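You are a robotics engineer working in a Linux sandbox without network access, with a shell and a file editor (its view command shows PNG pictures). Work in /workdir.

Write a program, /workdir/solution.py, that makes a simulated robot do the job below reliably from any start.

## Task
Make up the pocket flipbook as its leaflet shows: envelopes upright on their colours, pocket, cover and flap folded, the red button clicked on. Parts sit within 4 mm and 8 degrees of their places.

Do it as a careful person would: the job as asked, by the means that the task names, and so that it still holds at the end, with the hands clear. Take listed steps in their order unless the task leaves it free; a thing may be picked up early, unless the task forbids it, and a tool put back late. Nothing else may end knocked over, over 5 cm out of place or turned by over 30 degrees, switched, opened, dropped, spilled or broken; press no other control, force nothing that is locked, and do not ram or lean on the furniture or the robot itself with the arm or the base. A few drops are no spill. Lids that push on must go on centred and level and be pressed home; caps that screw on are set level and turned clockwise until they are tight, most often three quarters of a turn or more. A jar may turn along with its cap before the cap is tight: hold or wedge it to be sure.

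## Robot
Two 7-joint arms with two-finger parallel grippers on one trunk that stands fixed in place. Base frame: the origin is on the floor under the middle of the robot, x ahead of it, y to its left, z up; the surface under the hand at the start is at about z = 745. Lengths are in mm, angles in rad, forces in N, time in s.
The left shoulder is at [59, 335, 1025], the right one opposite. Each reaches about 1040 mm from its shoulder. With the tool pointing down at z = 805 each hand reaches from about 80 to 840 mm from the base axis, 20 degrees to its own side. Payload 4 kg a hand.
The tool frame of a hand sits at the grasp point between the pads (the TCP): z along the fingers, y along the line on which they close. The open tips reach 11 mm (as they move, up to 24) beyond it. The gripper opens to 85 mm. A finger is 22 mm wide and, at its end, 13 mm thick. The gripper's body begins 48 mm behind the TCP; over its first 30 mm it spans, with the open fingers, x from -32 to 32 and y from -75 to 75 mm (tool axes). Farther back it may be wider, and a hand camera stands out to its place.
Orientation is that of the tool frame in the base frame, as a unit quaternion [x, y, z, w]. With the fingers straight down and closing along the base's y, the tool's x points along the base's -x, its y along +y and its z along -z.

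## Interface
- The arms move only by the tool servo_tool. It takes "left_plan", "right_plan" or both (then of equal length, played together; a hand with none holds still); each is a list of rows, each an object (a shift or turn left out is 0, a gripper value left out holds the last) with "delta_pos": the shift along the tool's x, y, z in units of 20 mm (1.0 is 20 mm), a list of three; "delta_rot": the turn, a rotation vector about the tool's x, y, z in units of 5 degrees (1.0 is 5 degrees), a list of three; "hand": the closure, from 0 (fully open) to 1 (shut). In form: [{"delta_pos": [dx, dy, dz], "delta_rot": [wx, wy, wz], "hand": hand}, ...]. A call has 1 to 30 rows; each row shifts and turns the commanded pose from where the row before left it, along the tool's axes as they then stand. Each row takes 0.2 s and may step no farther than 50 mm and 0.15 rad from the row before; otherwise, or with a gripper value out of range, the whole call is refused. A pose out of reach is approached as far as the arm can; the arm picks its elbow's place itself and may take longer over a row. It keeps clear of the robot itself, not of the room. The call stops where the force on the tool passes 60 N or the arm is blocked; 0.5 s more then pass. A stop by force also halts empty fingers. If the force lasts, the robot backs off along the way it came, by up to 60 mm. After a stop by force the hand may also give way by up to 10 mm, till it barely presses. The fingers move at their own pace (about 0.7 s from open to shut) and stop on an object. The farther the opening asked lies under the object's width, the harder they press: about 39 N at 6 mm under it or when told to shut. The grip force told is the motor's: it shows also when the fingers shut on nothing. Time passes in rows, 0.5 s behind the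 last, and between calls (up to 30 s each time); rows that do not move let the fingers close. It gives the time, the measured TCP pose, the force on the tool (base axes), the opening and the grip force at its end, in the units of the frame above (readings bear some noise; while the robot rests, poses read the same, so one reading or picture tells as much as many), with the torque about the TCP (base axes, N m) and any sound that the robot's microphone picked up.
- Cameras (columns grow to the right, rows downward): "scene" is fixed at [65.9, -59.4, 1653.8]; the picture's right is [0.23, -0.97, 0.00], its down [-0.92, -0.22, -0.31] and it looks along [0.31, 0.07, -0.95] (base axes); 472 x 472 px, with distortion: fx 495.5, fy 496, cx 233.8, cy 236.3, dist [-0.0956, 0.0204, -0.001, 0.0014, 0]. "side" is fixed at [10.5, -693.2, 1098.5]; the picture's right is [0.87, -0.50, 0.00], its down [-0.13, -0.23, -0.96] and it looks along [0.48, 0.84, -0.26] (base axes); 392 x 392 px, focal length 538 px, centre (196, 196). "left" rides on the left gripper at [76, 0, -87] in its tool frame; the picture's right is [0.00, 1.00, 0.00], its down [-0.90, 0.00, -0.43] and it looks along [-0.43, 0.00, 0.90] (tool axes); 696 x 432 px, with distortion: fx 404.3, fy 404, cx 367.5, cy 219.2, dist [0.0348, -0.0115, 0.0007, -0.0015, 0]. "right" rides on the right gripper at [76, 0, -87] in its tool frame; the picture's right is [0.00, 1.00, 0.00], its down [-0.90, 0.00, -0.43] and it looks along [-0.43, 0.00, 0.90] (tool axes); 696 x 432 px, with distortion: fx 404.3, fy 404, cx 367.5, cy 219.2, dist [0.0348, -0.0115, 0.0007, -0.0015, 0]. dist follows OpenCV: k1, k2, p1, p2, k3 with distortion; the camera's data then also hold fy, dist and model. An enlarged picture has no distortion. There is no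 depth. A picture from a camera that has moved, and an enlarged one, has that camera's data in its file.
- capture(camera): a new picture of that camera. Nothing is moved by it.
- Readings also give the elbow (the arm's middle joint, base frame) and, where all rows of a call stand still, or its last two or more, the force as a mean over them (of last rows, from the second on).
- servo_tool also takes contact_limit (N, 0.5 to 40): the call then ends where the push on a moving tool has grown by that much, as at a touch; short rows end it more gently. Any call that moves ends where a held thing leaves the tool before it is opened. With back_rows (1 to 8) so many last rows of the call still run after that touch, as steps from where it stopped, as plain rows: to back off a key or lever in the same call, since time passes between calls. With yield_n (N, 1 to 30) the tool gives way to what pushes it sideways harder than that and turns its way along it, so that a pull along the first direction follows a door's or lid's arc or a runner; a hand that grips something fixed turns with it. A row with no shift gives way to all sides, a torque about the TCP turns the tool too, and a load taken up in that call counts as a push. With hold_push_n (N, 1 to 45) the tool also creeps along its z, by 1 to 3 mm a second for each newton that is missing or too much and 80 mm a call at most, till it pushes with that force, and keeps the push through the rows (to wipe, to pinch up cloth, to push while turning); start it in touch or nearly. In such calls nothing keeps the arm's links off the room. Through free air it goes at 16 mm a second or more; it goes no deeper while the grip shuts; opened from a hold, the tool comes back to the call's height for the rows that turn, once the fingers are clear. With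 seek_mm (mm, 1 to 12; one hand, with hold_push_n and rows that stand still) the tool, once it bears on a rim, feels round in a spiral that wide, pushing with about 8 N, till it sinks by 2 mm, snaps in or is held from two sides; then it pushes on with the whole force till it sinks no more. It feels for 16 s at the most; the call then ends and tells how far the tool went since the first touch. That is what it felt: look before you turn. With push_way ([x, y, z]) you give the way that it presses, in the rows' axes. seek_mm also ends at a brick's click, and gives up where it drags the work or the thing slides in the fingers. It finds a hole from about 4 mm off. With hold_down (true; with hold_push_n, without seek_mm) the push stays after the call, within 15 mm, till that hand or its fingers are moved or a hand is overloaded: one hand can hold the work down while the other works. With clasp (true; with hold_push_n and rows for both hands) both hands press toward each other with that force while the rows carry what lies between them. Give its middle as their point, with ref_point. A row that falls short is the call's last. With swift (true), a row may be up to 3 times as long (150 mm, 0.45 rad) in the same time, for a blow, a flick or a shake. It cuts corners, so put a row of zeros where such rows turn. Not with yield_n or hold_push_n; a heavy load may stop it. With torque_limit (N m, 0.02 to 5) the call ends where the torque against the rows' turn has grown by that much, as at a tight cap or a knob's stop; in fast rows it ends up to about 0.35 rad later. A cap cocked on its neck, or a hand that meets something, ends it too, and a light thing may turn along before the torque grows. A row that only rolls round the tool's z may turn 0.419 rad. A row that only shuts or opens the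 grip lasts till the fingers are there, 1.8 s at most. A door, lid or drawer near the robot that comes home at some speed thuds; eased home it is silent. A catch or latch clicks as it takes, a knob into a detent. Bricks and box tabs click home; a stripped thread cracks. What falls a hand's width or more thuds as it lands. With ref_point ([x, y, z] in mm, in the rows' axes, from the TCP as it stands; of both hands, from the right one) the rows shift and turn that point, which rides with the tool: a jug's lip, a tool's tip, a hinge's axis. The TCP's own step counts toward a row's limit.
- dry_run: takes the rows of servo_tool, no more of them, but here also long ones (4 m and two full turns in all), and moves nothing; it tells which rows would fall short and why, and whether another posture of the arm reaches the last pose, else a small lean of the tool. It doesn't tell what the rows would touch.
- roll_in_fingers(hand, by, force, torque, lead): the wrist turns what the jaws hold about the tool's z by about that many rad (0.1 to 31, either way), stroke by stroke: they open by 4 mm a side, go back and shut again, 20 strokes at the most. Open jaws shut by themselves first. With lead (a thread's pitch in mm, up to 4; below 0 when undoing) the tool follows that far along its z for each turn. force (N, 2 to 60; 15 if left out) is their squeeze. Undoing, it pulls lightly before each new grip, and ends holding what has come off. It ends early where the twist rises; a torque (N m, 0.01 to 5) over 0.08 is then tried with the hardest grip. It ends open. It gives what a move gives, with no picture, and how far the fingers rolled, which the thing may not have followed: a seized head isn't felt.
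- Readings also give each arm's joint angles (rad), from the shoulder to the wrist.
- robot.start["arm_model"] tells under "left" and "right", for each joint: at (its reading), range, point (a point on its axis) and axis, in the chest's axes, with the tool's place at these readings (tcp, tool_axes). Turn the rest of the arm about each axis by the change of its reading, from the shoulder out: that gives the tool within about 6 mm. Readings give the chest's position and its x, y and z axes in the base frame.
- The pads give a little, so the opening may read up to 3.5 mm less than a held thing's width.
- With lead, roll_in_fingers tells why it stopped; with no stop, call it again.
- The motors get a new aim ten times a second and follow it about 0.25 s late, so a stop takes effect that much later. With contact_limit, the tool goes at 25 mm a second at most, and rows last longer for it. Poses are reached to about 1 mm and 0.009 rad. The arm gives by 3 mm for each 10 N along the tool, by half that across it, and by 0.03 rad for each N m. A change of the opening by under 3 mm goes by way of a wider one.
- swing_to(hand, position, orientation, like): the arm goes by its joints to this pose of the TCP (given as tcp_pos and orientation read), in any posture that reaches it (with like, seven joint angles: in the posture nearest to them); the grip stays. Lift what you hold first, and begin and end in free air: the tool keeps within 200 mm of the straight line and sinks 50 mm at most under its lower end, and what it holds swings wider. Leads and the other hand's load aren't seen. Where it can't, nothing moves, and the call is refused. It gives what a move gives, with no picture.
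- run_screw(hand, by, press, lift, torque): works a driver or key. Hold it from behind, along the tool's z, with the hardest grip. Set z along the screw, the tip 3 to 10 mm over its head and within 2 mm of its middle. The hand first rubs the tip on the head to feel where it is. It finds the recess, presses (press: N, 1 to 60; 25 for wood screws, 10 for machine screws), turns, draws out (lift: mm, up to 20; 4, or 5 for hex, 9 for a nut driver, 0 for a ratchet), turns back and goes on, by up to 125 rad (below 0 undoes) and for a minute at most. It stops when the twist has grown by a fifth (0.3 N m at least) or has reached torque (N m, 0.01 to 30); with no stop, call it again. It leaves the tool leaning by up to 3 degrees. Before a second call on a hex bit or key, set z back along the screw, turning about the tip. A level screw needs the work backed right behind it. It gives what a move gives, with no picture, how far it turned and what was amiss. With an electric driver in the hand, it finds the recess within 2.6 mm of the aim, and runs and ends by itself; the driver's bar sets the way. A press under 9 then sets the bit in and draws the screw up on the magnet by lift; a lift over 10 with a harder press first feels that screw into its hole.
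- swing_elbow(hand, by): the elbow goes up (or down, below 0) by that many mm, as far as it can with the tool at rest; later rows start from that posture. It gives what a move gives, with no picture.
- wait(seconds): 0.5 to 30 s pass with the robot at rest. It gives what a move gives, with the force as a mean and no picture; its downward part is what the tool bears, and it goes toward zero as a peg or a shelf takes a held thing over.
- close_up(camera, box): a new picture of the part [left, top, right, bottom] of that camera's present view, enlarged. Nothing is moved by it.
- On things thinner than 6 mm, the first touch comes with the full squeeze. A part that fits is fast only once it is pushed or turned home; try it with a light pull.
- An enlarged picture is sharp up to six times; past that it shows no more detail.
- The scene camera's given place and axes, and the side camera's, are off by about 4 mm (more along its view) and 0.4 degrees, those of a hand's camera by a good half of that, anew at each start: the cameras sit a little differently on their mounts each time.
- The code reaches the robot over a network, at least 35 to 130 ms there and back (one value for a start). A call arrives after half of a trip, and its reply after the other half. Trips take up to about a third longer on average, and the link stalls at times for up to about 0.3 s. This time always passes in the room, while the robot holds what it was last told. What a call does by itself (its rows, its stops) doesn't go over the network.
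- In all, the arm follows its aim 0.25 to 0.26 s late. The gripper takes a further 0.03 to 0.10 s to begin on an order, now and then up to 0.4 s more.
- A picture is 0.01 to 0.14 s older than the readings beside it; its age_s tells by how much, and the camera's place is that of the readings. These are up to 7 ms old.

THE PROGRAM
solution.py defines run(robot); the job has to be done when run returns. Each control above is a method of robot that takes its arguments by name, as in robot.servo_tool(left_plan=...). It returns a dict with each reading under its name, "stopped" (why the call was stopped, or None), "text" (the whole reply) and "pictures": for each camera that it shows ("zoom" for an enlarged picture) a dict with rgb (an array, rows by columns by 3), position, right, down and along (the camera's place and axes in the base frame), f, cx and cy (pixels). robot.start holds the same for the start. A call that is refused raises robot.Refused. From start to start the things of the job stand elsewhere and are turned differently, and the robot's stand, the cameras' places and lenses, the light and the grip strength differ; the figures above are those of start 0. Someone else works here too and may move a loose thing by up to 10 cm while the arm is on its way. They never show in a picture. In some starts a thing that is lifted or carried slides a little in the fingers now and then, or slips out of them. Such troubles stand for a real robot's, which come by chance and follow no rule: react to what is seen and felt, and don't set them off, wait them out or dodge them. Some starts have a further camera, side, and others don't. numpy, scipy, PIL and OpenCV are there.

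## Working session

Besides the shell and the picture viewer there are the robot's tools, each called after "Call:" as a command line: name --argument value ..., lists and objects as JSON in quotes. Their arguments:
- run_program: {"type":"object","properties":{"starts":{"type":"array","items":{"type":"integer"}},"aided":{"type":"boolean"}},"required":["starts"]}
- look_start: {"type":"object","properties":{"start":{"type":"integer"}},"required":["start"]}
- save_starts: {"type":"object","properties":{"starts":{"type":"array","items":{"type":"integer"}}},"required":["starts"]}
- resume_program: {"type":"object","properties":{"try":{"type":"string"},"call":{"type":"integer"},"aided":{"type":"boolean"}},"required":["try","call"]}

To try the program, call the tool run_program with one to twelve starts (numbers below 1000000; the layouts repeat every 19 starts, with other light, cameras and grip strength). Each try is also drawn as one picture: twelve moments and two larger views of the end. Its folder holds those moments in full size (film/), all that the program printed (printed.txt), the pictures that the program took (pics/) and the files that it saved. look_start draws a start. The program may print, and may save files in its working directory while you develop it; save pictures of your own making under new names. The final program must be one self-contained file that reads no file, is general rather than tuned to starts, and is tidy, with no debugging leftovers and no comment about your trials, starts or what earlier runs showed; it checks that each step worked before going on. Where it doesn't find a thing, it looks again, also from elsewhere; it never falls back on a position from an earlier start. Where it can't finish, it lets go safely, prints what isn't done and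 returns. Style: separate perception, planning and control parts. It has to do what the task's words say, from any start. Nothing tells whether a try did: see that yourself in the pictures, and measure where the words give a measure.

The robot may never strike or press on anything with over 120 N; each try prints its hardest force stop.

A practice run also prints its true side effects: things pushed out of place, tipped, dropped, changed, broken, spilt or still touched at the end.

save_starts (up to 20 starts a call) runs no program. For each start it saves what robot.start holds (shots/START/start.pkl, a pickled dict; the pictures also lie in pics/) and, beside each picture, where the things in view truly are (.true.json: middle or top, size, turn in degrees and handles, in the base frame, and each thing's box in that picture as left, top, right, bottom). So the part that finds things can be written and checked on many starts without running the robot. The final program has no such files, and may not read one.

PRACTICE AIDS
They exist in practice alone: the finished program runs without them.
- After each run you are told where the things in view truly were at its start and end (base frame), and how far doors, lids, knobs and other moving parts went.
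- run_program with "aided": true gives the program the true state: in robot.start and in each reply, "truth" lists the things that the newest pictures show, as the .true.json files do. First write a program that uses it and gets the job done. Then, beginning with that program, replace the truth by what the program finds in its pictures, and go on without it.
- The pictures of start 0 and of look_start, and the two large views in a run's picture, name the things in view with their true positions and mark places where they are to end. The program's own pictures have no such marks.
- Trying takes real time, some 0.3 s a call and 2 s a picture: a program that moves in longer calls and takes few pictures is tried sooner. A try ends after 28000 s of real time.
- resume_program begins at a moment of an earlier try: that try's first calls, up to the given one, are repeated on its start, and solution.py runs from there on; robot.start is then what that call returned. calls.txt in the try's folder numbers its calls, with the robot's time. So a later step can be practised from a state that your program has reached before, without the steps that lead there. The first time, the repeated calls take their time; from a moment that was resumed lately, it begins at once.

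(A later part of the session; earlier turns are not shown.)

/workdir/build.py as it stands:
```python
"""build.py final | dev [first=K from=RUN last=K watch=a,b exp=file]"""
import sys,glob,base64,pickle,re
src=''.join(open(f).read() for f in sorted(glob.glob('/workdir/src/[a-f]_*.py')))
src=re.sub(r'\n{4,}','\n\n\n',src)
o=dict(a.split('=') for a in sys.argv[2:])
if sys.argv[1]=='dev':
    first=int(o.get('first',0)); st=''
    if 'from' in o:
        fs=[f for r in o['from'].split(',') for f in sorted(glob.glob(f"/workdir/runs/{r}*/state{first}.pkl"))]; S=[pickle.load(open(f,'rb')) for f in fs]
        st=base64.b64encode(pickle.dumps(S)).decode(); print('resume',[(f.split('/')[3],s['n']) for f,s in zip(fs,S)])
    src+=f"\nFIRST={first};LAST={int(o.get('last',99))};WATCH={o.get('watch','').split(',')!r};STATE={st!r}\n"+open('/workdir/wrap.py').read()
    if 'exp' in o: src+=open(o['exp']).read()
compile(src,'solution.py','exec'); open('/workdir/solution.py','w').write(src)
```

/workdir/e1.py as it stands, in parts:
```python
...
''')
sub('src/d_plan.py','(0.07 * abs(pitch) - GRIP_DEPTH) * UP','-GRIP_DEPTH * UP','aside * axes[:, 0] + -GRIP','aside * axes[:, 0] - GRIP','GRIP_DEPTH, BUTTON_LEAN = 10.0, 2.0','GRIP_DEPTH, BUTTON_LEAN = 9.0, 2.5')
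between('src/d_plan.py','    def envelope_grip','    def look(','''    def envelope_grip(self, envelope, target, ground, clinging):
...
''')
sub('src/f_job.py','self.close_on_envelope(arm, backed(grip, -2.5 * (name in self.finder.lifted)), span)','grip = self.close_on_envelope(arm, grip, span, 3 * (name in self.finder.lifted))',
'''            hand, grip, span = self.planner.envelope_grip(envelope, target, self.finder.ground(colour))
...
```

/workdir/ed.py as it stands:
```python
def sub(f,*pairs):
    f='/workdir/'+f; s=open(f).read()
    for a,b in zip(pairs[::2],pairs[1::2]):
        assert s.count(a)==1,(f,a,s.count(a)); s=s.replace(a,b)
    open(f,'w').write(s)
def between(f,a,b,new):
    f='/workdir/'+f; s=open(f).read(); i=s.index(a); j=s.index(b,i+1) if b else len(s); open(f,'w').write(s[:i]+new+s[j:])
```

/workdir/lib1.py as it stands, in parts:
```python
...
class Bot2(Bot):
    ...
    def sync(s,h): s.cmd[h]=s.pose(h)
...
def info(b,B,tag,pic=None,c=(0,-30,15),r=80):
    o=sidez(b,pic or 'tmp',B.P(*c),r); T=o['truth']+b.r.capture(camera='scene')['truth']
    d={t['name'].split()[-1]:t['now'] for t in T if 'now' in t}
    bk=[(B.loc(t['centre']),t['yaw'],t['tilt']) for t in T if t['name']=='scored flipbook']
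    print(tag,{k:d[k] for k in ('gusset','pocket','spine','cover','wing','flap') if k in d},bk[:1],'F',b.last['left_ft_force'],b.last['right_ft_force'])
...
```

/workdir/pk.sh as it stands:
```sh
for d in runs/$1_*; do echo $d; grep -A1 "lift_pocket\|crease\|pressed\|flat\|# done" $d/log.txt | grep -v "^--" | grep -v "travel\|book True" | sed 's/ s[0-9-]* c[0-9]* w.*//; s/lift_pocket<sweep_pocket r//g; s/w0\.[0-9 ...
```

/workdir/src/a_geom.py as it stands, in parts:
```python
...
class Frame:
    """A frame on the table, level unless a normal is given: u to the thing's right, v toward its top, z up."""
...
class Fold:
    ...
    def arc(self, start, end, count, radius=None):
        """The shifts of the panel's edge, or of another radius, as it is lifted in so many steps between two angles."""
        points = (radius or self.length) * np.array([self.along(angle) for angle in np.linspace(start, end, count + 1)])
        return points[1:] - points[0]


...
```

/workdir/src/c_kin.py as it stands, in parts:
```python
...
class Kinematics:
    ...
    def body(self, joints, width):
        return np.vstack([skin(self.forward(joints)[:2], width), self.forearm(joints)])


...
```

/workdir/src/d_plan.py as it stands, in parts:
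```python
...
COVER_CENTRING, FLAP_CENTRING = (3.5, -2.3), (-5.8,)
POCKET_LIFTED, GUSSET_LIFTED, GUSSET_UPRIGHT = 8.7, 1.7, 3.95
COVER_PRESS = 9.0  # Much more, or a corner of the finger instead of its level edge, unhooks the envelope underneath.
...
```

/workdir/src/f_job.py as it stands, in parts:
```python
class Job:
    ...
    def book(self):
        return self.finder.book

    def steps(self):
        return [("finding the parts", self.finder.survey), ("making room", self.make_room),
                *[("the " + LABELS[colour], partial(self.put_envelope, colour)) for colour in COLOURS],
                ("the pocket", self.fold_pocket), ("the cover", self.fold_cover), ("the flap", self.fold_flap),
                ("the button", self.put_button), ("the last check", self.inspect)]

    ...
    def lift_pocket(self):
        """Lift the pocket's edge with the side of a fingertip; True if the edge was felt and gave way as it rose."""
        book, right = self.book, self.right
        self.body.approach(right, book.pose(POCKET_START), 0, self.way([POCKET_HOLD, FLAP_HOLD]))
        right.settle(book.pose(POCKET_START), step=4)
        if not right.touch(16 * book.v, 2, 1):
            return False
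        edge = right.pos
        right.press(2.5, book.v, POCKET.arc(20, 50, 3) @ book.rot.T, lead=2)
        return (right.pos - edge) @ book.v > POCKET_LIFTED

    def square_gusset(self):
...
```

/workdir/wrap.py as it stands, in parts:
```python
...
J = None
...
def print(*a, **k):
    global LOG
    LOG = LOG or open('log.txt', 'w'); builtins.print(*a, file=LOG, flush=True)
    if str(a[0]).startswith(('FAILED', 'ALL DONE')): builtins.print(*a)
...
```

Call:
run_program --starts '[1,2,5,6,7,9,10,11]' --aided true

```text
start 1: the program ran to its end; ended at 286 s after 130 calls; force stops 0; side effects: folio is still touched; folio pocket is still touched; picture: runs/106_start1/film.png
truly, at the start (base frame, mm): scored flipbook middle [380.0, -39.0, 755.0], turned -78.0 degrees; hook-backed envelope middle [354.0, 173.0, 759.0], turned -82.0 degrees; hook-backed envelope middle [367.0, -174.0, 759.0], turned -81.0 degrees; hook-backed envelope middle [452.0, -160.0, 759.0], turned -81.0 degrees; hook-backed envelope middle [269.0, 162.0, 759.0], turned -82.0 degrees; closure button middle [488.0, -29.0, 751.0], turned -103.0 degrees; pocket flipbook leaflet middle [643.0, 15.0, 878.0], turned -89.0 degrees; tall fir half middle [531.0, 310.0, 797.0], turned -90.0 degrees; window wall middle [469.0, 330.0, 780.0], turned -90.0 degrees; envelope rest middle [409.0, -167.0, 751.0], turned 9.0 degrees; snowy roof middle [372.0, 298.0, 775.0], turned -90.0 degrees; scored flipbook cover middle [362.0, 52.0, 751.0], turned to 6.9 degrees (shut 90.0, open 0.0); gable wall middle [531.0, 394.0, 806.0], turned -90.0 degrees; scored flipbook closure flap middle [395.0, -108.0, 752.0], turned to 22.0 degrees (shut 90.0, open 0.0); envelope rest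 middle [312.0, 168.0, 751.0], turned 8.0 degrees; scored flipbook spine middle [371.0, 8.0, 746.0], turned to -0.0 degrees (shut 90.0, open 0.0)
truly, at the end (base frame, mm): scored flipbook middle [379.0, -27.0, 754.0], turned -86.0 degrees; hook-backed envelope middle [354.0, 173.0, 759.0], turned -82.0 degrees; hook-backed envelope middle [367.0, -174.0, 759.0], turned -81.0 degrees; hook-backed envelope middle [452.0, -160.0, 759.0], turned -81.0 degrees; hook-backed envelope middle [269.0, 162.0, 759.0], turned -82.0 degrees; closure button middle [488.0, -29.0, 751.0], turned -103.0 degrees; scored flipbook pocket middle [335.0, -41.0, 749.0], turned to 96.8 degrees (shut 90.0, open 0.0); scored flipbook wing middle [383.0, -75.0, 746.0], turned to 1.2 degrees (shut 90.0, open 0.0); scored flipbook gusset middle [319.0, -31.0, 748.0], turned to 88.0 degrees (shut 90.0, open 0.0); scored flipbook closure flap middle [384.0, -97.0, 753.0], turned to 22.0 degrees (shut 90.0, open 0.0); scored flipbook spine middle [376.0, 21.0, 746.0], turned to 0.5 degrees (shut 90.0, open 0.0); scored flipbook cover middle [372.0, 66.0, 751.0], turned to 6.5 degrees (shut 90.0, open 0.0); envelope rest middle [409.0, -167.0, 751.0], turned 9.0 degrees; envelope rest middle [312.0, 168.0, 751.0], turned 8.0 degrees; pocket flipbook leaflet middle [643.0, 15.0, 878.0], turned -89.0 degrees; snowy roof middle [372.0, 298.0, 775.0], turned -90.0 degrees
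truly, parts that move: scored flipbook cover turns from 90 (shut) to 0 (open) degrees: 6.9 at the start, 6.5 to 6.9 on the way, 6.5 at the end; scored flipbook closure flap turns from 90 (shut) to 0 (open) degrees: 22 at the start, 22 to 22 on the way, 22 at the end; scored flipbook spine turns from 90 (shut) to 0 (open) degrees: -0 at the start, -0 to 0.5 on the way, 0.5 at the end; scored flipbook gusset turns from 90 (shut) to 0 (open) degrees: -0 at the start, -0.8 to 88 on the way, 88 at the end; scored flipbook pocket turns from 90 (shut) to 0 (open) degrees: 20 at the start, 5.2 to 98.1 on the way, 96.8 at the end; scored flipbook wing turns from 90 (shut) to 0 (open) degrees: -0 at the start, -0 to 1.2 on the way, 1.2 at the end
ALL DONE

start 2: the program ran to its end; ended at 290 s after 121 calls; force stops 0; side effects: folio is still touched; picture: runs/106_start2/film.png
truly, at the start (base frame, mm): scored flipbook middle [360.0, -34.0, 755.0], turned -102.0 degrees; hook-backed envelope middle [371.0, 179.0, 759.0], turned -90.0 degrees; hook-backed envelope middle [322.0, -186.0, 759.0], turned -90.0 degrees; hook-backed envelope middle [408.0, -186.0, 759.0], turned -90.0 degrees; hook-backed envelope middle [285.0, 180.0, 759.0], turned -90.0 degrees; closure button middle [268.0, -116.0, 751.0], turned 43.0 degrees; tall fir half middle [531.0, 310.0, 797.0], turned -90.0 degrees; pocket flipbook leaflet middle [570.0, -16.0, 878.0], turned -95.0 degrees; window wall middle [469.0, 330.0, 780.0], turned -90.0 degrees; envelope rest middle [365.0, -186.0, 751.0], turned 0.0 degrees; gable wall middle [531.0, 394.0, 806.0], turned -90.0 degrees; snowy roof middle [372.0, 298.0, 775.0], turned -90.0 degrees; scored flipbook closure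 flap middle [345.0, -102.0, 752.0], turned to 22.0 degrees (shut 90.0, open 0.0); scored flipbook wing middle [350.0, -81.0, 746.0], turned to -0.0 degrees (shut 90.0, open 0.0); short fir half middle [469.0, 414.0, 785.0], turned -90.0 degrees; envelope rest middle [328.0, 179.0, 751.0], turned 0.0 degrees
truly, at the end (base frame, mm): scored flipbook middle [362.0, -37.0, 755.0], turned -97.0 degrees; hook-backed envelope middle [371.0, 179.0, 759.0], turned -90.0 degrees; hook-backed envelope middle [322.0, -186.0, 759.0], turned -90.0 degrees; hook-backed envelope middle [408.0, -186.0, 759.0], turned -90.0 degrees; hook-backed envelope middle [285.0, 180.0, 759.0], turned -90.0 degrees; closure button middle [457.0, 120.0, 751.0], turned 43.0 degrees; scored flipbook wing middle [356.0, -85.0, 746.0], turned to 0.9 degrees (shut 90.0, open 0.0); scored flipbook gusset middle [301.0, -29.0, 746.0], turned to 1.1 degrees (shut 90.0, open 0.0); scored flipbook closure flap middle [353.0, -107.0, 753.0], turned to 22.0 degrees (shut 90.0, open 0.0); scored flipbook pocket middle [282.0, -38.0, 748.0], turned to 7.9 degrees (shut 90.0, open 0.0); scored flipbook spine middle [368.0, 10.0, 746.0], turned to 0.5 degrees (shut 90.0, open 0.0); scored flipbook cover middle [374.0, 56.0, 751.0], turned to 6.8 degrees (shut 90.0, open 0.0); envelope rest middle [365.0, -186.0, 751.0], turned 0.0 degrees; pocket flipbook leaflet middle [570.0, -16.0, 878.0], turned -95.0 degrees; envelope rest middle [328.0, 179.0, 751.0], turned 0.0 degrees; snowy roof middle [372.0, 298.0, 775.0], turned -90.0 degrees
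truly, parts that move: scored flipbook closure flap turns from 90 (shut) to 0 (open) degrees: 22 at the start, 22 to 22 on the way, 22 at the end; scored flipbook wing turns from 90 (shut) to 0 (open) degrees: -0 at the start, -0 to 0.9 on the way, 0.9 at the end; scored flipbook spine turns from 90 (shut) to 0 (open) degrees: -0 at the start, -0 to 0.5 on the way, 0.5 at the end; scored flipbook cover turns from 90 (shut) to 0 (open) degrees: 6.9 at the start, 6.8 to 6.9 on the way, 6.8 at the end; scored flipbook gusset turns from 90 (shut) to 0 (open) degrees: -0 at the start, -0.6 to 1.1 on the way, 1.1 at the end; scored flipbook pocket turns from 90 (shut) to 0 (open) degrees: 20 at the start, 0.3 to 20 on the way, 7.9 at the end
ALL DONE

start 5: the program ran to its end; ended at 230 s after 120 calls; force stops 0; side effects: folio is still touched; folio pocket is still touched; picture: runs/106_start5/film.png
truly, at the start (base frame, mm): scored flipbook middle [381.0, -38.0, 755.0], turned -96.0 degrees; hook-backed envelope middle [412.0, 212.0, 759.0], turned -87.0 degrees; hook-backed envelope middle [297.0, -158.0, 759.0], turned -106.0 degrees; hook-backed envelope middle [379.0, -182.0, 759.0], turned -106.0 degrees; hook-backed envelope middle [326.0, 207.0, 759.0], turned -87.0 degrees; closure button middle [276.0, 118.0, 751.0], turned 149.0 degrees; pocket flipbook leaflet middle [608.0, 22.0, 878.0], turned -77.0 degrees; envelope rest middle [369.0, 210.0, 751.0], turned 3.0 degrees; scored flipbook cover middle [391.0, 55.0, 751.0], turned to 6.9 degrees (shut 90.0, open 0.0); snowy roof middle [372.0, 298.0, 775.0], turned -90.0 degrees; tall fir half middle [531.0, 310.0, 797.0], turned -90.0 degrees; window wall middle [469.0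, 330.0, 780.0], turned -90.0 degrees; scored flipbook spine middle [386.0, 9.0, 746.0], turned to -0.0 degrees (shut 90.0, open 0.0); envelope rest middle [338.0, -170.0, 751.0], turned -16.0 degrees; scored flipbook closure flap middle [374.0, -108.0, 752.0], turned to 22.0 degrees (shut 90.0, open 0.0); gable wall middle [531.0, 394.0, 806.0], turned -90.0 degrees
truly, at the end (base frame, mm): scored flipbook middle [385.0, -30.0, 754.0], turned -96.0 degrees; hook-backed envelope middle [412.0, 212.0, 759.0], turned -87.0 degrees; hook-backed envelope middle [297.0, -158.0, 759.0], turned -106.0 degrees; hook-backed envelope middle [379.0, -182.0, 759.0], turned -106.0 degrees; hook-backed envelope middle [326.0, 207.0, 759.0], turned -87.0 degrees; closure button middle [276.0, 118.0, 751.0], turned 149.0 degrees; scored flipbook pocket middle [338.0, -36.0, 749.0], turned to 101.9 degrees (shut 90.0, open 0.0); scored flipbook gusset middle [325.0, -24.0, 748.0], turned to 82.8 degrees (shut 90.0, open 0.0); scored flipbook wing middle [380.0, -78.0, 746.0], turned to 1.2 degrees (shut 90.0, open 0.0); scored flipbook spine middle [390.0, 17.0, 746.0], turned to 0.5 degrees (shut 90.0, open 0.0); scored flipbook closure flap middle [377.0, -100.0, 753.0], turned to 22.0 degrees (shut 90.0, open 0.0); scored flipbook cover middle [394.0, 63.0, 751.0], turned to 6.3 degrees (shut 90.0, open 0.0); envelope rest middle [338.0, -170.0, 751.0], turned -16.0 degrees; pocket flipbook leaflet middle [608.0, 22.0, 878.0], turned -77.0 degrees; envelope rest middle [369.0, 210.0, 751.0], turned 3.0 degrees; snowy roof middle [372.0, 298.0, 775.0], turned -90.0 degrees
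truly, parts that move: scored flipbook cover turns from 90 (shut) to 0 (open) degrees: 6.9 at the start, 6.3 to 6.9 on the way, 6.3 at the end; scored flipbook spine turns from 90 (shut) to 0 (open) degrees: -0 at the start, -0 to 0.5 on the way, 0.5 at the end; scored flipbook closure flap turns from 90 (shut) to 0 (open) degrees: 22 at the start, 22 to 22 on the way, 22 at the end; scored flipbook gusset turns from 90 (shut) to 0 (open) degrees: -0 at the start, -0.4 to 86.4 on the way, 82.8 at the end; scored flipbook pocket turns from 90 (shut) to 0 (open) degrees: 20 at the start, 0.3 to 102.2 on the way, 101.9 at the end; scored flipbook wing turns from 90 (shut) to 0 (open) degrees: -0 at the start, -0 to 1.2 on the way, 1.2 at the end
ALL DONE

start 6: the program ran to its end; ended at 238 s after 140 calls; force stops 0; side effects: folio is still touched; folio pocket is still touched; picture: runs/106_start6/film.png
truly, at the start (base frame, mm): scored flipbook middle [456.0, 78.0, 755.0], turned -67.0 degrees; hook-backed envelope middle [435.0, 290.0, 759.0], turned -93.0 degrees; hook-backed envelope middle [393.0, -70.0, 759.0], turned -85.0 degrees; hook-backed envelope middle [478.0, -63.0, 759.0], turned -85.0 degrees; hook-backed envelope middle [349.0, 294.0, 759.0], turned -93.0 degrees; closure button middle [369.0, -136.0, 751.0], turned 19.0 degrees; envelope rest middle [435.0, -66.0, 751.0], turned 5.0 degrees; scored flipbook pocket middle [388.0, 37.0, 751.0], turned to 20.0 degrees (shut 90.0, open 0.0); snowy roof middle [422.0, 398.0, 775.0], turned -90.0 degrees; scored flipbook gusset middle [399.0, 54.0, 746.0], turned to -0.0 degrees (shut 90.0, open 0.0); scored flipbook closure flap middle [483.0, 13.0, 752.0], turned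 to 22.0 degrees (shut 90.0, open 0.0); window wall middle [519.0, 430.0, 780.0], turned -90.0 degrees; scored flipbook wing middle [475.0, 33.0, 746.0], turned to -0.0 degrees (shut 90.0, open 0.0); envelope rest middle [392.0, 292.0, 751.0], turned -3.0 degrees; tall fir half middle [581.0, 410.0, 797.0], turned -90.0 degrees; battery tea light middle [320.0, 405.0, 763.0], turned -90.0 degrees
truly, at the end (base frame, mm): scored flipbook middle [457.0, 84.0, 754.0], turned -68.0 degrees; hook-backed envelope middle [435.0, 290.0, 759.0], turned -93.0 degrees; hook-backed envelope middle [393.0, -70.0, 759.0], turned -85.0 degrees; hook-backed envelope middle [478.0, -63.0, 759.0], turned -85.0 degrees; hook-backed envelope middle [349.0, 294.0, 759.0], turned -93.0 degrees; closure button middle [500.0, 196.0, 751.0], turned 19.0 degrees; scored flipbook pocket middle [420.0, 57.0, 749.0], turned to 89.8 degrees (shut 90.0, open 0.0); scored flipbook wing middle [476.0, 40.0, 746.0], turned to 1.1 degrees (shut 90.0, open 0.0); scored flipbook gusset middle [402.0, 62.0, 748.0], turned to 94.9 degrees (shut 90.0, open 0.0); scored flipbook closure flap middle [484.0, 20.0, 753.0], turned to 22.0 degrees (shut 90.0, open 0.0); scored flipbook spine middle [439.0, 129.0, 746.0], turned to 0.6 degrees (shut 90.0, open 0.0); scored flipbook cover middle [422.0, 171.0, 751.0], turned to 6.8 degrees (shut 90.0, open 0.0); envelope rest middle [435.0, -66.0, 751.0], turned 5.0 degrees; envelope rest middle [392.0, 292.0, 751.0], turned -3.0 degrees; pocket flipbook leaflet middle [714.0, 133.0, 878.0], turned -92.0 degrees; snowy roof middle [422.0, 398.0, 775.0], turned -90.0 degrees
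truly, parts that move: scored flipbook pocket turns from 90 (shut) to 0 (open) degrees: 20 at the start, 3.3 to 94.4 on the way, 89.8 at the end; scored flipbook gusset turns from 90 (shut) to 0 (open) degrees: -0 at the start, -0.6 to 94.9 on the way, 94.9 at the end; scored flipbook closure flap turns from 90 (shut) to 0 (open) degrees: 22 at the start, 22 to 22 on the way, 22 at the end; scored flipbook wing turns from 90 (shut) to 0 (open) degrees: -0 at the start, -0 to 1.1 on the way, 1.1 at the end; scored flipbook spine turns from 90 (shut) to 0 (open) degrees: -0 at the start, -0 to 0.6 on the way, 0.6 at the end; scored flipbook cover turns from 90 (shut) to 0 (open) degrees: 6.9 at the start, 6.8 to 6.9 on the way, 6.8 at the end
ALL DONE

start 7: the program ran to its end; ended at 207 s after 128 calls; force stops 0; side effects: folio is still touched; folio pocket is still touched; picture: runs/106_start7/film.png
truly, at the start (base frame, mm): scored flipbook middle [372.0, 70.0, 755.0], turned -110.0 degrees; hook-backed envelope middle [348.0, 257.0, 759.0], turned -77.0 degrees; hook-backed envelope middle [298.0, -104.0, 759.0], turned -111.0 degrees; hook-backed envelope middle [378.0, -136.0, 759.0], turned -111.0 degrees; hook-backed envelope middle [265.0, 237.0, 759.0], turned -77.0 degrees; closure button middle [504.0, -165.0, 751.0], turned -15.0 degrees; window wall middle [469.0, 380.0, 780.0], turned -90.0 degrees; tall fir half middle [531.0, 360.0, 797.0], turned -90.0 degrees; snowy roof middle [372.0, 348.0, 775.0], turned -90.0 degrees; gable wall middle [531.0, 444.0, 806.0], turned -90.0 degrees; short fir half middle [469.0, 464.0, 785.0], turned -90.0 degrees; envelope rest middle [338.0, -120.0, 751.0], turned -21.0 degrees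; scored flipbook closure flap middle [348.0, 4.0, 752.0], turned to 22.0 degrees (shut 90.0, open 0.0); envelope rest middle [307.0, 247.0, 751.0], turned 13.0 degrees; scored flipbook wing middle [355.0, 25.0, 746.0], turned to -0.0 degrees (shut 90.0, open 0.0); pocket flipbook leaflet middle [661.0, 51.0, 878.0], turned -89.0 degrees
truly, at the end (base frame, mm): scored flipbook middle [374.0, 69.0, 754.0], turned -110.0 degrees; hook-backed envelope middle [348.0, 257.0, 759.0], turned -77.0 degrees; hook-backed envelope middle [298.0, -104.0, 759.0], turned -111.0 degrees; hook-backed envelope middle [378.0, -136.0, 759.0], turned -111.0 degrees; hook-backed envelope middle [265.0, 237.0, 759.0], turned -77.0 degrees; closure button middle [482.0, 120.0, 751.0], turned -15.0 degrees; scored flipbook pocket middle [329.0, 73.0, 749.0], turned to 87.7 degrees (shut 90.0, open 0.0); scored flipbook gusset middle [318.0, 89.0, 748.0], turned to 97.0 degrees (shut 90.0, open 0.0); scored flipbook wing middle [358.0, 23.0, 746.0], turned to 1.1 degrees (shut 90.0, open 0.0); scored flipbook spine middle [390.0, 113.0, 746.0], turned to 0.5 degrees (shut 90.0, open 0.0); scored flipbook closure flap middle [350.0, 3.0, 753.0], turned to 22.0 degrees (shut 90.0, open 0.0); scored flipbook cover middle [406.0, 156.0, 751.0], turned to 6.8 degrees (shut 90.0, open 0.0); envelope rest middle [338.0, -120.0, 751.0], turned -21.0 degrees; envelope rest middle [307.0, 247.0, 751.0], turned 13.0 degrees; pocket flipbook leaflet middle [661.0, 51.0, 878.0], turned -89.0 degrees; snowy roof middle [372.0, 348.0, 775.0], turned -90.0 degrees
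truly, parts that move: scored flipbook closure flap turns from 90 (shut) to 0 (open) degrees: 22 at the start, 22 to 22 on the way, 22 at the end; scored flipbook wing turns from 90 (shut) to 0 (open) degrees: -0 at the start, -0 to 1.1 on the way, 1.1 at the end; scored flipbook spine turns from 90 (shut) to 0 (open) degrees: -0 at the start, -0 to 0.5 on the way, 0.5 at the end; scored flipbook cover turns from 90 (shut) to 0 (open) degrees: 6.9 at the start, 6.8 to 6.9 on the way, 6.8 at the end; scored flipbook gusset turns from 90 (shut) to 0 (open) degrees: -0 at the start, -0.2 to 97 on the way, 97 at the end; scored flipbook pocket turns from 90 (shut) to 0 (open) degrees: 20 at the start, 0.1 to 90 on the way, 87.7 at the end
ALL DONE

start 9: the program ran to its end; ended at 250 s after 124 calls; force stops 0; side effects: folio is still touched; folio pocket is still touched; picture: runs/106_start9/film.png
truly, at the start (base frame, mm): scored flipbook middle [387.0, 105.0, 755.0], turned -99.0 degrees; hook-backed envelope middle [418.0, 290.0, 759.0], turned -99.0 degrees; hook-backed envelope middle [325.0, -104.0, 759.0], turned -74.0 degrees; hook-backed envelope middle [408.0, -80.0, 759.0], turned -74.0 degrees; hook-backed envelope middle [333.0, 304.0, 759.0], turned -99.0 degrees; closure button middle [489.0, 64.0, 751.0], turned -100.0 degrees; snowy roof middle [422.0, 398.0, 775.0], turned -90.0 degrees; scored flipbook closure flap middle [376.0, 35.0, 752.0], turned to 22.0 degrees (shut 90.0, open 0.0); window wall middle [519.0, 430.0, 780.0], turned -90.0 degrees; envelope rest middle [366.0, -92.0, 751.0], turned 16.0 degrees; scored flipbook wing middle [379.0, 57.0, 746.0], turned to -0.0 degrees (shut 90.0, open 0.0);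 short fir half middle [519.0, 514.0, 785.0], turned -90.0 degrees; gable wall middle [581.0, 494.0, 806.0], turned -90.0 degrees; tall fir half middle [581.0, 410.0, 797.0], turned -90.0 degrees; scored flipbook pocket middle [307.0, 105.0, 751.0], turned to 20.0 degrees (shut 90.0, open 0.0); battery tea light middle [320.0, 405.0, 763.0], turned -90.0 degrees
truly, at the end (base frame, mm): scored flipbook middle [388.0, 98.0, 754.0], turned -98.0 degrees; hook-backed envelope middle [418.0, 290.0, 759.0], turned -99.0 degrees; hook-backed envelope middle [325.0, -104.0, 759.0], turned -74.0 degrees; hook-backed envelope middle [408.0, -80.0, 759.0], turned -74.0 degrees; hook-backed envelope middle [333.0, 304.0, 759.0], turned -99.0 degrees; closure button middle [489.0, 64.0, 751.0], turned -100.0 degrees; scored flipbook pocket middle [342.0, 93.0, 749.0], turned to 85.5 degrees (shut 90.0, open 0.0); scored flipbook gusset middle [328.0, 106.0, 748.0], turned to 99.2 degrees (shut 90.0, open 0.0); scored flipbook wing middle [381.0, 50.0, 746.0], turned to 1.1 degrees (shut 90.0, open 0.0); scored flipbook closure flap middle [377.0, 28.0, 753.0], turned to 22.0 degrees (shut 90.0, open 0.0); scored flipbook spine middle [394.0, 145.0, 746.0], turned to 0.5 degrees (shut 90.0, open 0.0); scored flipbook cover middle [401.0, 190.0, 751.0], turned to 6.6 degrees (shut 90.0, open 0.0); envelope rest middle [366.0, -92.0, 751.0], turned 16.0 degrees; envelope rest middle [376.0, 297.0, 751.0], turned -9.0 degrees; pocket flipbook leaflet middle [666.0, 77.0, 878.0], turned -85.0 degrees; snowy roof middle [422.0, 398.0, 775.0], turned -90.0 degrees
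truly, parts that move: scored flipbook closure flap turns from 90 (shut) to 0 (open) degrees: 22 at the start, 22 to 22 on the way, 22 at the end; scored flipbook wing turns from 90 (shut) to 0 (open) degrees: -0 at the start, -0 to 1.1 on the way, 1.1 at the end; scored flipbook pocket turns from 90 (shut) to 0 (open) degrees: 20 at the start, 1.1 to 91.5 on the way, 85.5 at the end; scored flipbook gusset turns from 90 (shut) to 0 (open) degrees: -0 at the start, -0.4 to 99.2 on the way, 99.2 at the end; scored flipbook cover turns from 90 (shut) to 0 (open) degrees: 6.9 at the start, 6.6 to 6.9 on the way, 6.6 at the end; scored flipbook spine turns from 90 (shut) to 0 (open) degrees: -0 at the start, -0 to 0.5 on the way, 0.5 at the end
ALL DONE

start 10: the program ran to its end; ended at 231 s after 132 calls; force stops 0; side effects: folio is still touched; folio pocket is still touched; picture: runs/106_start10/film.png
truly, at the start (base frame, mm): scored flipbook middle [428.0, 43.0, 755.0], turned -67.0 degrees; hook-backed envelope middle [527.0, 235.0, 759.0], turned -103.0 degrees; hook-backed envelope middle [409.0, -122.0, 759.0], turned -86.0 degrees; hook-backed envelope middle [495.0, -117.0, 759.0], turned -86.0 degrees; hook-backed envelope middle [443.0, 255.0, 759.0], turned -103.0 degrees; closure button middle [338.0, -78.0, 751.0], turned -162.0 degrees; envelope rest middle [452.0, -120.0, 751.0], turned 4.0 degrees; snowy roof middle [472.0, 348.0, 775.0], turned -90.0 degrees; window wall middle [569.0, 380.0, 780.0], turned -90.0 degrees; scored flipbook closure flap middle [455.0, -22.0, 752.0], turned to 22.0 degrees (shut 90.0, open 0.0); tall fir half middle [631.0, 360.0, 797.0], turned -90.0 degrees; short fir half middle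 [569.0, 464.0, 785.0], turned -90.0 degrees; envelope rest middle [485.0, 245.0, 751.0], turned -13.0 degrees; gable wall middle [631.0, 444.0, 806.0], turned -90.0 degrees; battery tea light middle [370.0, 355.0, 763.0], turned -90.0 degrees; scored flipbook wing middle [447.0, -1.0, 746.0], turned to -0.0 degrees (shut 90.0, open 0.0)
truly, at the end (base frame, mm): scored flipbook middle [429.0, 43.0, 754.0], turned -67.0 degrees; hook-backed envelope middle [527.0, 235.0, 759.0], turned -103.0 degrees; hook-backed envelope middle [409.0, -122.0, 759.0], turned -86.0 degrees; hook-backed envelope middle [495.0, -117.0, 759.0], turned -86.0 degrees; hook-backed envelope middle [443.0, 255.0, 759.0], turned -103.0 degrees; closure button middle [474.0, 154.0, 751.0], turned -163.0 degrees; scored flipbook pocket middle [392.0, 15.0, 749.0], turned to 101.1 degrees (shut 90.0, open 0.0); scored flipbook wing middle [448.0, -2.0, 746.0], turned to 1.1 degrees (shut 90.0, open 0.0); scored flipbook gusset middle [374.0, 19.0, 748.0], turned to 83.7 degrees (shut 90.0, open 0.0); scored flipbook closure flap middle [456.0, -22.0, 753.0], turned to 22.0 degrees (shut 90.0, open 0.0); scored flipbook spine middle [411.0, 87.0, 746.0], turned to 0.5 degrees (shut 90.0, open 0.0); scored flipbook cover middle [393.0, 129.0, 751.0], turned to 6.8 degrees (shut 90.0, open 0.0); envelope rest middle [452.0, -120.0, 751.0], turned 4.0 degrees; envelope rest middle [485.0, 245.0, 751.0], turned -13.0 degrees; pocket flipbook leaflet middle [707.0, 24.0, 878.0], turned -95.0 degrees; snowy roof middle [472.0, 348.0, 775.0], turned -90.0 degrees
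truly, parts that move: scored flipbook closure flap turns from 90 (shut) to 0 (open) degrees: 22 at the start, 22 to 22 on the way, 22 at the end; scored flipbook wing turns from 90 (shut) to 0 (open) degrees: -0 at the start, -0 to 1.1 on the way, 1.1 at the end; scored flipbook pocket turns from 90 (shut) to 0 (open) degrees: 20 at the start, 6.2 to 103.3 on the way, 101.1 at the end; scored flipbook gusset turns from 90 (shut) to 0 (open) degrees: -0 at the start, -1.1 to 84.7 on the way, 83.7 at the end; scored flipbook spine turns from 90 (shut) to 0 (open) degrees: -0 at the start, -0 to 0.5 on the way, 0.5 at the end; scored flipbook cover turns from 90 (shut) to 0 (open) degrees: 6.9 at the start, 6.8 to 6.9 on the way, 6.8 at the end
ALL DONE

start 11: the program ran to its end; ended at 256 s after 124 calls; force stops 0; side effects: folio is still touched; folio pocket is still touched; picture: runs/106_start11/film.png
truly, at the start (base frame, mm): scored flipbook middle [373.0, -65.0, 755.0], turned -92.0 degrees; hook-backed envelope middle [446.0, 160.0, 759.0], turned -91.0 degrees; hook-backed envelope middle [263.0, -203.0, 759.0], turned -93.0 degrees; hook-backed envelope middle [349.0, -208.0, 759.0], turned -93.0 degrees; hook-backed envelope middle [360.0, 162.0, 759.0], turned -91.0 degrees; closure button middle [480.0, 88.0, 751.0], turned -111.0 degrees; envelope rest middle [403.0, 161.0, 751.0], turned -1.0 degrees; pocket flipbook leaflet middle [658.0, 9.0, 878.0], turned -76.0 degrees; scored flipbook closure flap middle [370.0, -135.0, 752.0], turned to 22.0 degrees (shut 90.0, open 0.0); scored flipbook cover middle [375.0, 29.0, 751.0], turned to 6.9 degrees (shut 90.0, open 0.0); envelope rest middle [306.0, -206.0, 751.0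], turned -3.0 degrees; scored flipbook wing middle [371.0, -113.0, 746.0], turned to -0.0 degrees (shut 90.0, open 0.0); scored flipbook spine middle [374.0, -17.0, 746.0], turned to -0.0 degrees (shut 90.0, open 0.0); tall fir half middle [531.0, 310.0, 797.0], turned -90.0 degrees; snowy roof middle [372.0, 298.0, 775.0], turned -90.0 degrees; window wall middle [469.0, 330.0, 780.0], turned -90.0 degrees
truly, at the end (base frame, mm): scored flipbook middle [375.0, -48.0, 754.0], turned -92.0 degrees; hook-backed envelope middle [446.0, 160.0, 759.0], turned -91.0 degrees; hook-backed envelope middle [263.0, -203.0, 759.0], turned -93.0 degrees; hook-backed envelope middle [349.0, -208.0, 759.0], turned -93.0 degrees; hook-backed envelope middle [360.0, 162.0, 759.0], turned -91.0 degrees; closure button middle [480.0, 88.0, 751.0], turned -111.0 degrees; scored flipbook pocket middle [329.0, -58.0, 749.0], turned to 99.3 degrees (shut 90.0, open 0.0); scored flipbook gusset middle [315.0, -47.0, 748.0], turned to 85.5 degrees (shut 90.0, open 0.0); scored flipbook wing middle [374.0, -97.0, 746.0], turned to 1.1 degrees (shut 90.0, open 0.0); scored flipbook closure flap middle [373.0, -119.0, 753.0], turned to 22.0 degrees (shut 90.0, open 0.0); scored flipbook spine middle [376.0, -1.0, 746.0], turned to 0.5 degrees (shut 90.0, open 0.0); scored flipbook cover middle [378.0, 45.0, 751.0], turned to 6.7 degrees (shut 90.0, open 0.0); envelope rest middle [306.0, -206.0, 751.0], turned -3.0 degrees; envelope rest middle [403.0, 161.0, 751.0], turned -1.0 degrees; pocket flipbook leaflet middle [658.0, 9.0, 878.0], turned -76.0 degrees; snowy roof middle [372.0, 298.0, 775.0], turned -90.0 degrees
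truly, parts that move: scored flipbook closure flap turns from 90 (shut) to 0 (open) degrees: 22 at the start, 22 to 22 on the way, 22 at the end; scored flipbook cover turns from 90 (shut) to 0 (open) degrees: 6.9 at the start, 6.7 to 6.9 on the way, 6.7 at the end; scored flipbook wing turns from 90 (shut) to 0 (open) degrees: -0 at the start, -0 to 1.1 on the way, 1.1 at the end; scored flipbook spine turns from 90 (shut) to 0 (open) degrees: -0 at the start, -0 to 0.5 on the way, 0.5 at the end; scored flipbook gusset turns from 90 (shut) to 0 (open) degrees: -0 at the start, -0.9 to 87.1 on the way, 85.5 at the end; scored flipbook pocket turns from 90 (shut) to 0 (open) degrees: 20 at the start, 5.5 to 101.1 on the way, 99.3 at the end
ALL DONE
```

```bash
cd /workdir && sh pk.sh 106
```

```text
runs/106_start1
 # pressed g-1 p6 # flat h=4.5 g-0 p13 70 touch True [ 33.1 -110.7 2.7] F [-1. -0. -0.] # touch g-0 p14 73 press [ 33.6 -103.1 18.2] F [-0. -2. 1.] # press g7 p32 80 crease<sweep_pocket r touch True [ 27.9 -94.1 3.1] F [-1. -0. 1.] w24.1/0 # touch g-0 p12 83 crease<sweep_pocket r press [ 28.2 -88.1 3. ] F [-0. -6. 1.] w24.7/3 # press g-1 p13 86 crease<sweep_pocket r press [ 27.3 -62. 30.4] F [-1. -1. 0.] w23.9/0 # press g14 p60 94 touch True [ 33. -106.6 3.5] F [ 0. -1. -0.] # touch g0 p30 97 press [ 33.7 -91.2 18.5] F [-0. -1. 0.] # press g10 p54 # done g88 p97 ALL DONE
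runs/106_start10
 # pressed g-1 p6 # flat h=4.5 g-0 p14 70 touch True [ 32.9 -109.6 4.3] F [ 1. -1. 0.] # touch g-0 p14 73 press [ 33.2 -101.6 19.5] F [-1. -3. 1.] # press g6 p33 80 crease<sweep_pocket r touch True [ 27.3 -95.2 3.2] F [-0. 0. -0.] w24.0/0 # touch g-0 p11 83 crease<sweep_pocket r press [ 27.5 -87.8 2.9] F [ 0. -6. 4.] w24.5/2 # press g-0 p13 86 crease<sweep_pocket r press [ 27.9 -64. 30.2] F [-1. 1. -0.] w23.9/0 # press g14 p56 95 touch True [ 31.8 -107.3 3. ] F [-1. -1. 1.] # touch g0 p27 98 press [ 31.9 -94. 17.7] F [ 1. -0. -0.] # press g8 p49 # done g84 p101 ALL DONE
runs/106_start11
 # pressed g-1 p6 # flat h=4.5 g-0 p13 63 touch True [ 33.1 -110.8 3.1] F [-0. -1. -0.] # touch g-0 p14 66 press [ 33.4 -103.5 18.1] F [-1. -2. 1.] # press g7 p31 73 crease<sweep_pocket r touch True [ 27.5 -94.8 3. ] F [-0. 0. -0.] w24.0/0 # touch g-0 p11 76 crease<sweep_pocket r press [ 28.2 -87.8 3. ] F [ 2. -8. 2.] w25.4/3 # press g-1 p13 79 crease<sweep_pocket r press [ 27.9 -64.2 30.2] F [-1. -1. -0.] w24.0/0 # press g14 p57 87 touch True [ 33. -107.7 3.3] F [-0. -1. -0.] # touch g0 p26 90 press [ 32.9 -94.7 18.4] F [-1. -0. 0.] # press g8 p48 # done g85 p99 ALL DONE
runs/106_start2
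 # pressed g-0 p3 # flat h=4.0 g-0 p10 93 touch True [ 33.4 -109.7 2.7] F [-1. 0. -1.] # touch g-0 p9 96 press [ 33.1 -88.7 17.9] F [-0. 0. 1.] # press g-0 p10 # done g1 p8 ALL DONE
runs/106_start5
 # pressed g-0 p0 # flat h=1.0 g-0 p8 61 touch False [ 32.8 -102.5 2.8] F [-0. -1. 0.] # touch g-0 p2 68 crease<sweep_pocket r touch True [ 28.2 -94.6 2.9] F [ 0. -1. -1.] w23.9/0 # touch g-0 p8 71 crease<sweep_pocket r press [ 28.2 -88.3 3. ] F [ 1. -8. 4.] w24.5/4 # press g-0 p8 74 crease<sweep_pocket r press [ 27.9 -70.3 30.4] F [ 1. -1. 0.] w23.8/0 # press g14 p46 83 touch True [ 33.2 -108.3 2.8] F [ 0. -0. 1.] # touch g0 p20 86 press [ 33.3 -98. 18.4] F [-1. -0. 1.] # press g8 p41 # done g83 p102 ALL DONE
runs/106_start6
 # pressed g-0 p3 # flat h=3.5 g-0 p11 77 touch True [ 33.3 -109.3 2.5] F [ 0. -1. -0.] # touch g-0 p10 80 press [ 33.1 -102.2 18.2] F [ 0. -1. 1.] # press g7 p29 87 crease<sweep_pocket r touch True [ 28.5 -94.9 3.2] F [-0. 0. -0.] w24.0/0 # touch g-0 p11 90 crease<sweep_pocket r press [ 27.6 -87.8 2.8] F [-1. -6. 3.] w25.0/3 # press g-0 p11 93 crease<sweep_pocket r press [ 28.1 -65.6 30.8] F [ 0. -1. 0.] w24.2/0 # press g16 p52 102 touch True [ 33.8 -108.2 1.8] F [ 0. -0. 0.] # touch g1 p24 105 press [ 33.8 -94.9 17. ] F [ 1. -1. 1.] # press g11 p44 # done g95 p90 ALL DONE
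runs/106_start7
 # pressed g-0 p0 # flat h=1.0 g-0 p8 70 touch False [ 32.2 -103.2 2.4] F [1. 1. 0.] # touch g-0 p2 77 crease<sweep_pocket r touch True [ 29.7 -95.2 3.2] F [ 0. 0. -0.] w24.0/0 # touch g-0 p7 80 crease<sweep_pocket r press [ 28.9 -87.3 3. ] F [ 0. -4. 1.] w24.9/2 # press g-0 p8 83 crease<sweep_pocket r press [ 29.1 -67.2 30.3] F [ 0. -0. -0.] w24.3/0 # press g14 p49 94 touch True [ 30.8 -105.8 3.1] F [-0. -0. 0.] # touch g0 p24 97 press [ 30.4 -92.1 19.1] F [ 0. -1. 1.] # press g10 p46 # done g97 p88 ALL DONE
runs/106_start9
 # pressed g-0 p1 # flat h=1.0 g-0 p8 63 touch False [ 33.5 -103.2 2.9] F [ 1. -0. 1.] # touch g-0 p2 70 crease<sweep_pocket r touch True [ 28. -95.8 3.2] F [ 0. -0. 0.] w24.1/0 # touch g-0 p8 73 crease<sweep_pocket r press [ 27.3 -88.2 3. ] F [ 0. -5. 2.] w24.6/2 # press g-0 p9 76 crease<sweep_pocket r press [ 27.6 -66.6 30.4] F [-0. -0. 0.] w24.2/0 # press g14 p52 87 touch True [ 32.2 -107.7 3.1] F [-1. -1. -0.] # touch g0 p23 90 press [ 31.6 -95.8 17.6] F [-0. -0. 0.] # press g8 p45 # done g99 p86 ALL DONE
```

```bash
cd /workdir && cat > /tmp/e.py <<'EOF'
from ed import *
sub('src/f_job.py', '''        return (right.pos - edge) @ book.v > POCKET_LIFTED
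''', '''        return 8.7 < (right.pos - edge) @ book.v < 16
''')
sub('src/f_job.py', "True if the edge was felt and gave way as it rose.", "True if the edge was felt and led it along its arc.")
sub('src/d_plan.py', 'POCKET_LIFTED, GUSSET_LIFTED, GUSSET_UPRIGHT = 8.7, ', 'GUSSET_LIFTED, GUSSET_UPRIGHT = ')
EOF
PYTHONPATH=. python /tmp/e.py; grep -n "GUSSET_LIFTED," src/d_plan.py
cat > exp_q.py <<'EOF'
def experiment(J):
    for a in J.body.arms.values(): a.sync()
    J.finder.book = Frame(427, -35, -108)
    for k, (name, step) in enumerate(J.steps()):
        if k < 6: continue
        print('==', k)
        try: step()
        except (Failed, J.body.robot.Refused) as e:
            print('FAILED', name, e); return
        info(f'done{k}')
    print('ALL DONE')
EOF
python build.py dev first=6 from=103_start221 watch=lift_pocket,crease exp=exp_q.py
```

```text
95:GUSSET_LIFTED, GUSSET_UPRIGHT = 1.7, 3.95
resume [('103_start221', 166)]
```

Call:
resume_program --try "runs/102_start221" --call 222 --aided true

```text
start 221: the program ran to its end; ended at 550 s after 48 calls; force stops 0; side effects: none; picture: runs/107_start221/film.png
truly, at the start (base frame, mm): scored flipbook middle [481.0, -29.0, 755.0], turned -109.0 degrees; hook-backed envelope middle [483.0, 156.0, 759.0], turned -87.0 degrees; hook-backed envelope middle [431.0, -257.0, 759.0], turned -75.0 degrees; hook-backed envelope middle [514.0, -235.0, 759.0], turned -75.0 degrees; hook-backed envelope middle [397.0, 151.0, 759.0], turned -87.0 degrees; closure button middle [338.0, 53.0, 751.0], turned -123.0 degrees; envelope rest middle [440.0, 153.0, 751.0], turned 3.0 degrees; scored flipbook cover middle [511.0, 60.0, 751.0], turned to 6.9 degrees (shut 90.0, open 0.0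); snowy roof middle [472.0, 248.0, 775.0], turned -90.0 degrees; scored flipbook spine middle [496.0, 16.0, 746.0], turned to -0.0 degrees (shut 90.0, open 0.0); scored flipbook pocket middle [403.0, -14.0, 751.0], turned to 20.0 degrees (shut 90.0, open 0.0); scored flipbook gusset middle [422.0, -9.0, 746.0], turned to -0.0 degrees (shut 90.0, open 0.0); envelope rest middle [472.0, -246.0, 751.0], turned 15.0 degrees; battery tea light middle [370.0, 255.0, 763.0], turned -90.0 degrees; window wall middle [569.0, 280.0, 780.0], turned -90.0 degrees; scored flipbook wing middle [466.0, -75.0, 746.0], turned to -0.0 degrees (shut 90.0, open 0.0)
truly, at the end (base frame, mm): scored flipbook middle [421.0, -20.0, 755.0], turned -111.0 degrees; hook-backed envelope middle [483.0, 57.0, 748.0], turned -111.0 degrees; hook-backed envelope middle [440.0, -123.0, 754.0], turned -98.0 degrees; hook-backed envelope middle [472.0, -36.0, 748.0], turned -110.0 degrees; hook-backed envelope middle [396.0, 65.0, 748.0], turned -105.0 degrees; closure button middle [588.0, 25.0, 751.0], turned -123.0 degrees; village base middle [400.0, 480.0, 754.0], turned -90.0 degrees; battery tea light middle [370.0, 255.0, 763.0], turned -90.0 degrees; door wall middle [569.0, 448.0, 796.0], turned -90.0 degrees; snowy roof middle [472.0, 248.0, 775.0], turned -90.0 degrees; short fir half middle [569.0, 364.0, 785.0], turned -90.0 degrees; window wall middle [569.0, 532.0, 790.0], turned -90.0 degrees; envelope rest middle [472.0, -246.0, 751.0], turned 15.0 degrees; window wall middle [569.0, 280.0, 780.0], turned -90.0 degrees; window wall middle [631.0, 428.0, 790.0], turned -90.0 degrees; gable wall middle [631.0, 344.0, 806.0], turned -90.0 degrees
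truly, parts that move: scored flipbook cover turns from 90 (shut) to 0 (open) degrees: 6.9 at the start, -0 to 6.9 on the way, 0.2 at the end; scored flipbook spine turns from 90 (shut) to 0 (open) degrees: -0 at the start, -2.7 to 0.4 on the way, -0.3 at the end; scored flipbook pocket turns from 90 (shut) to 0 (open) degrees: 20 at the start, 6.5 to 20 on the way, 13.4 at the end; scored flipbook gusset turns from 90 (shut) to 0 (open) degrees: -0 at the start, -2.9 to 0.4 on the way, 0.1 at the end; scored flipbook wing turns from 90 (shut) to 0 (open) degrees: -0 at the start, -0.9 to 0.4 on the way, 0.1 at the end; scored flipbook closure flap turns from 90 (shut) to 0 (open) degrees: 22 at the start, 17.7 to 22 on the way, 19.3 at the end
FAILED the pocket the pocket did not fold over
```

```bash
cd /workdir && python build.py final && awk 'length>120' solution.py | head -3; cp solution.py old/cand_108.py; mkdir -p old/src_108 && cp src/*.py old/src_108/
```

```text
(no output)
```

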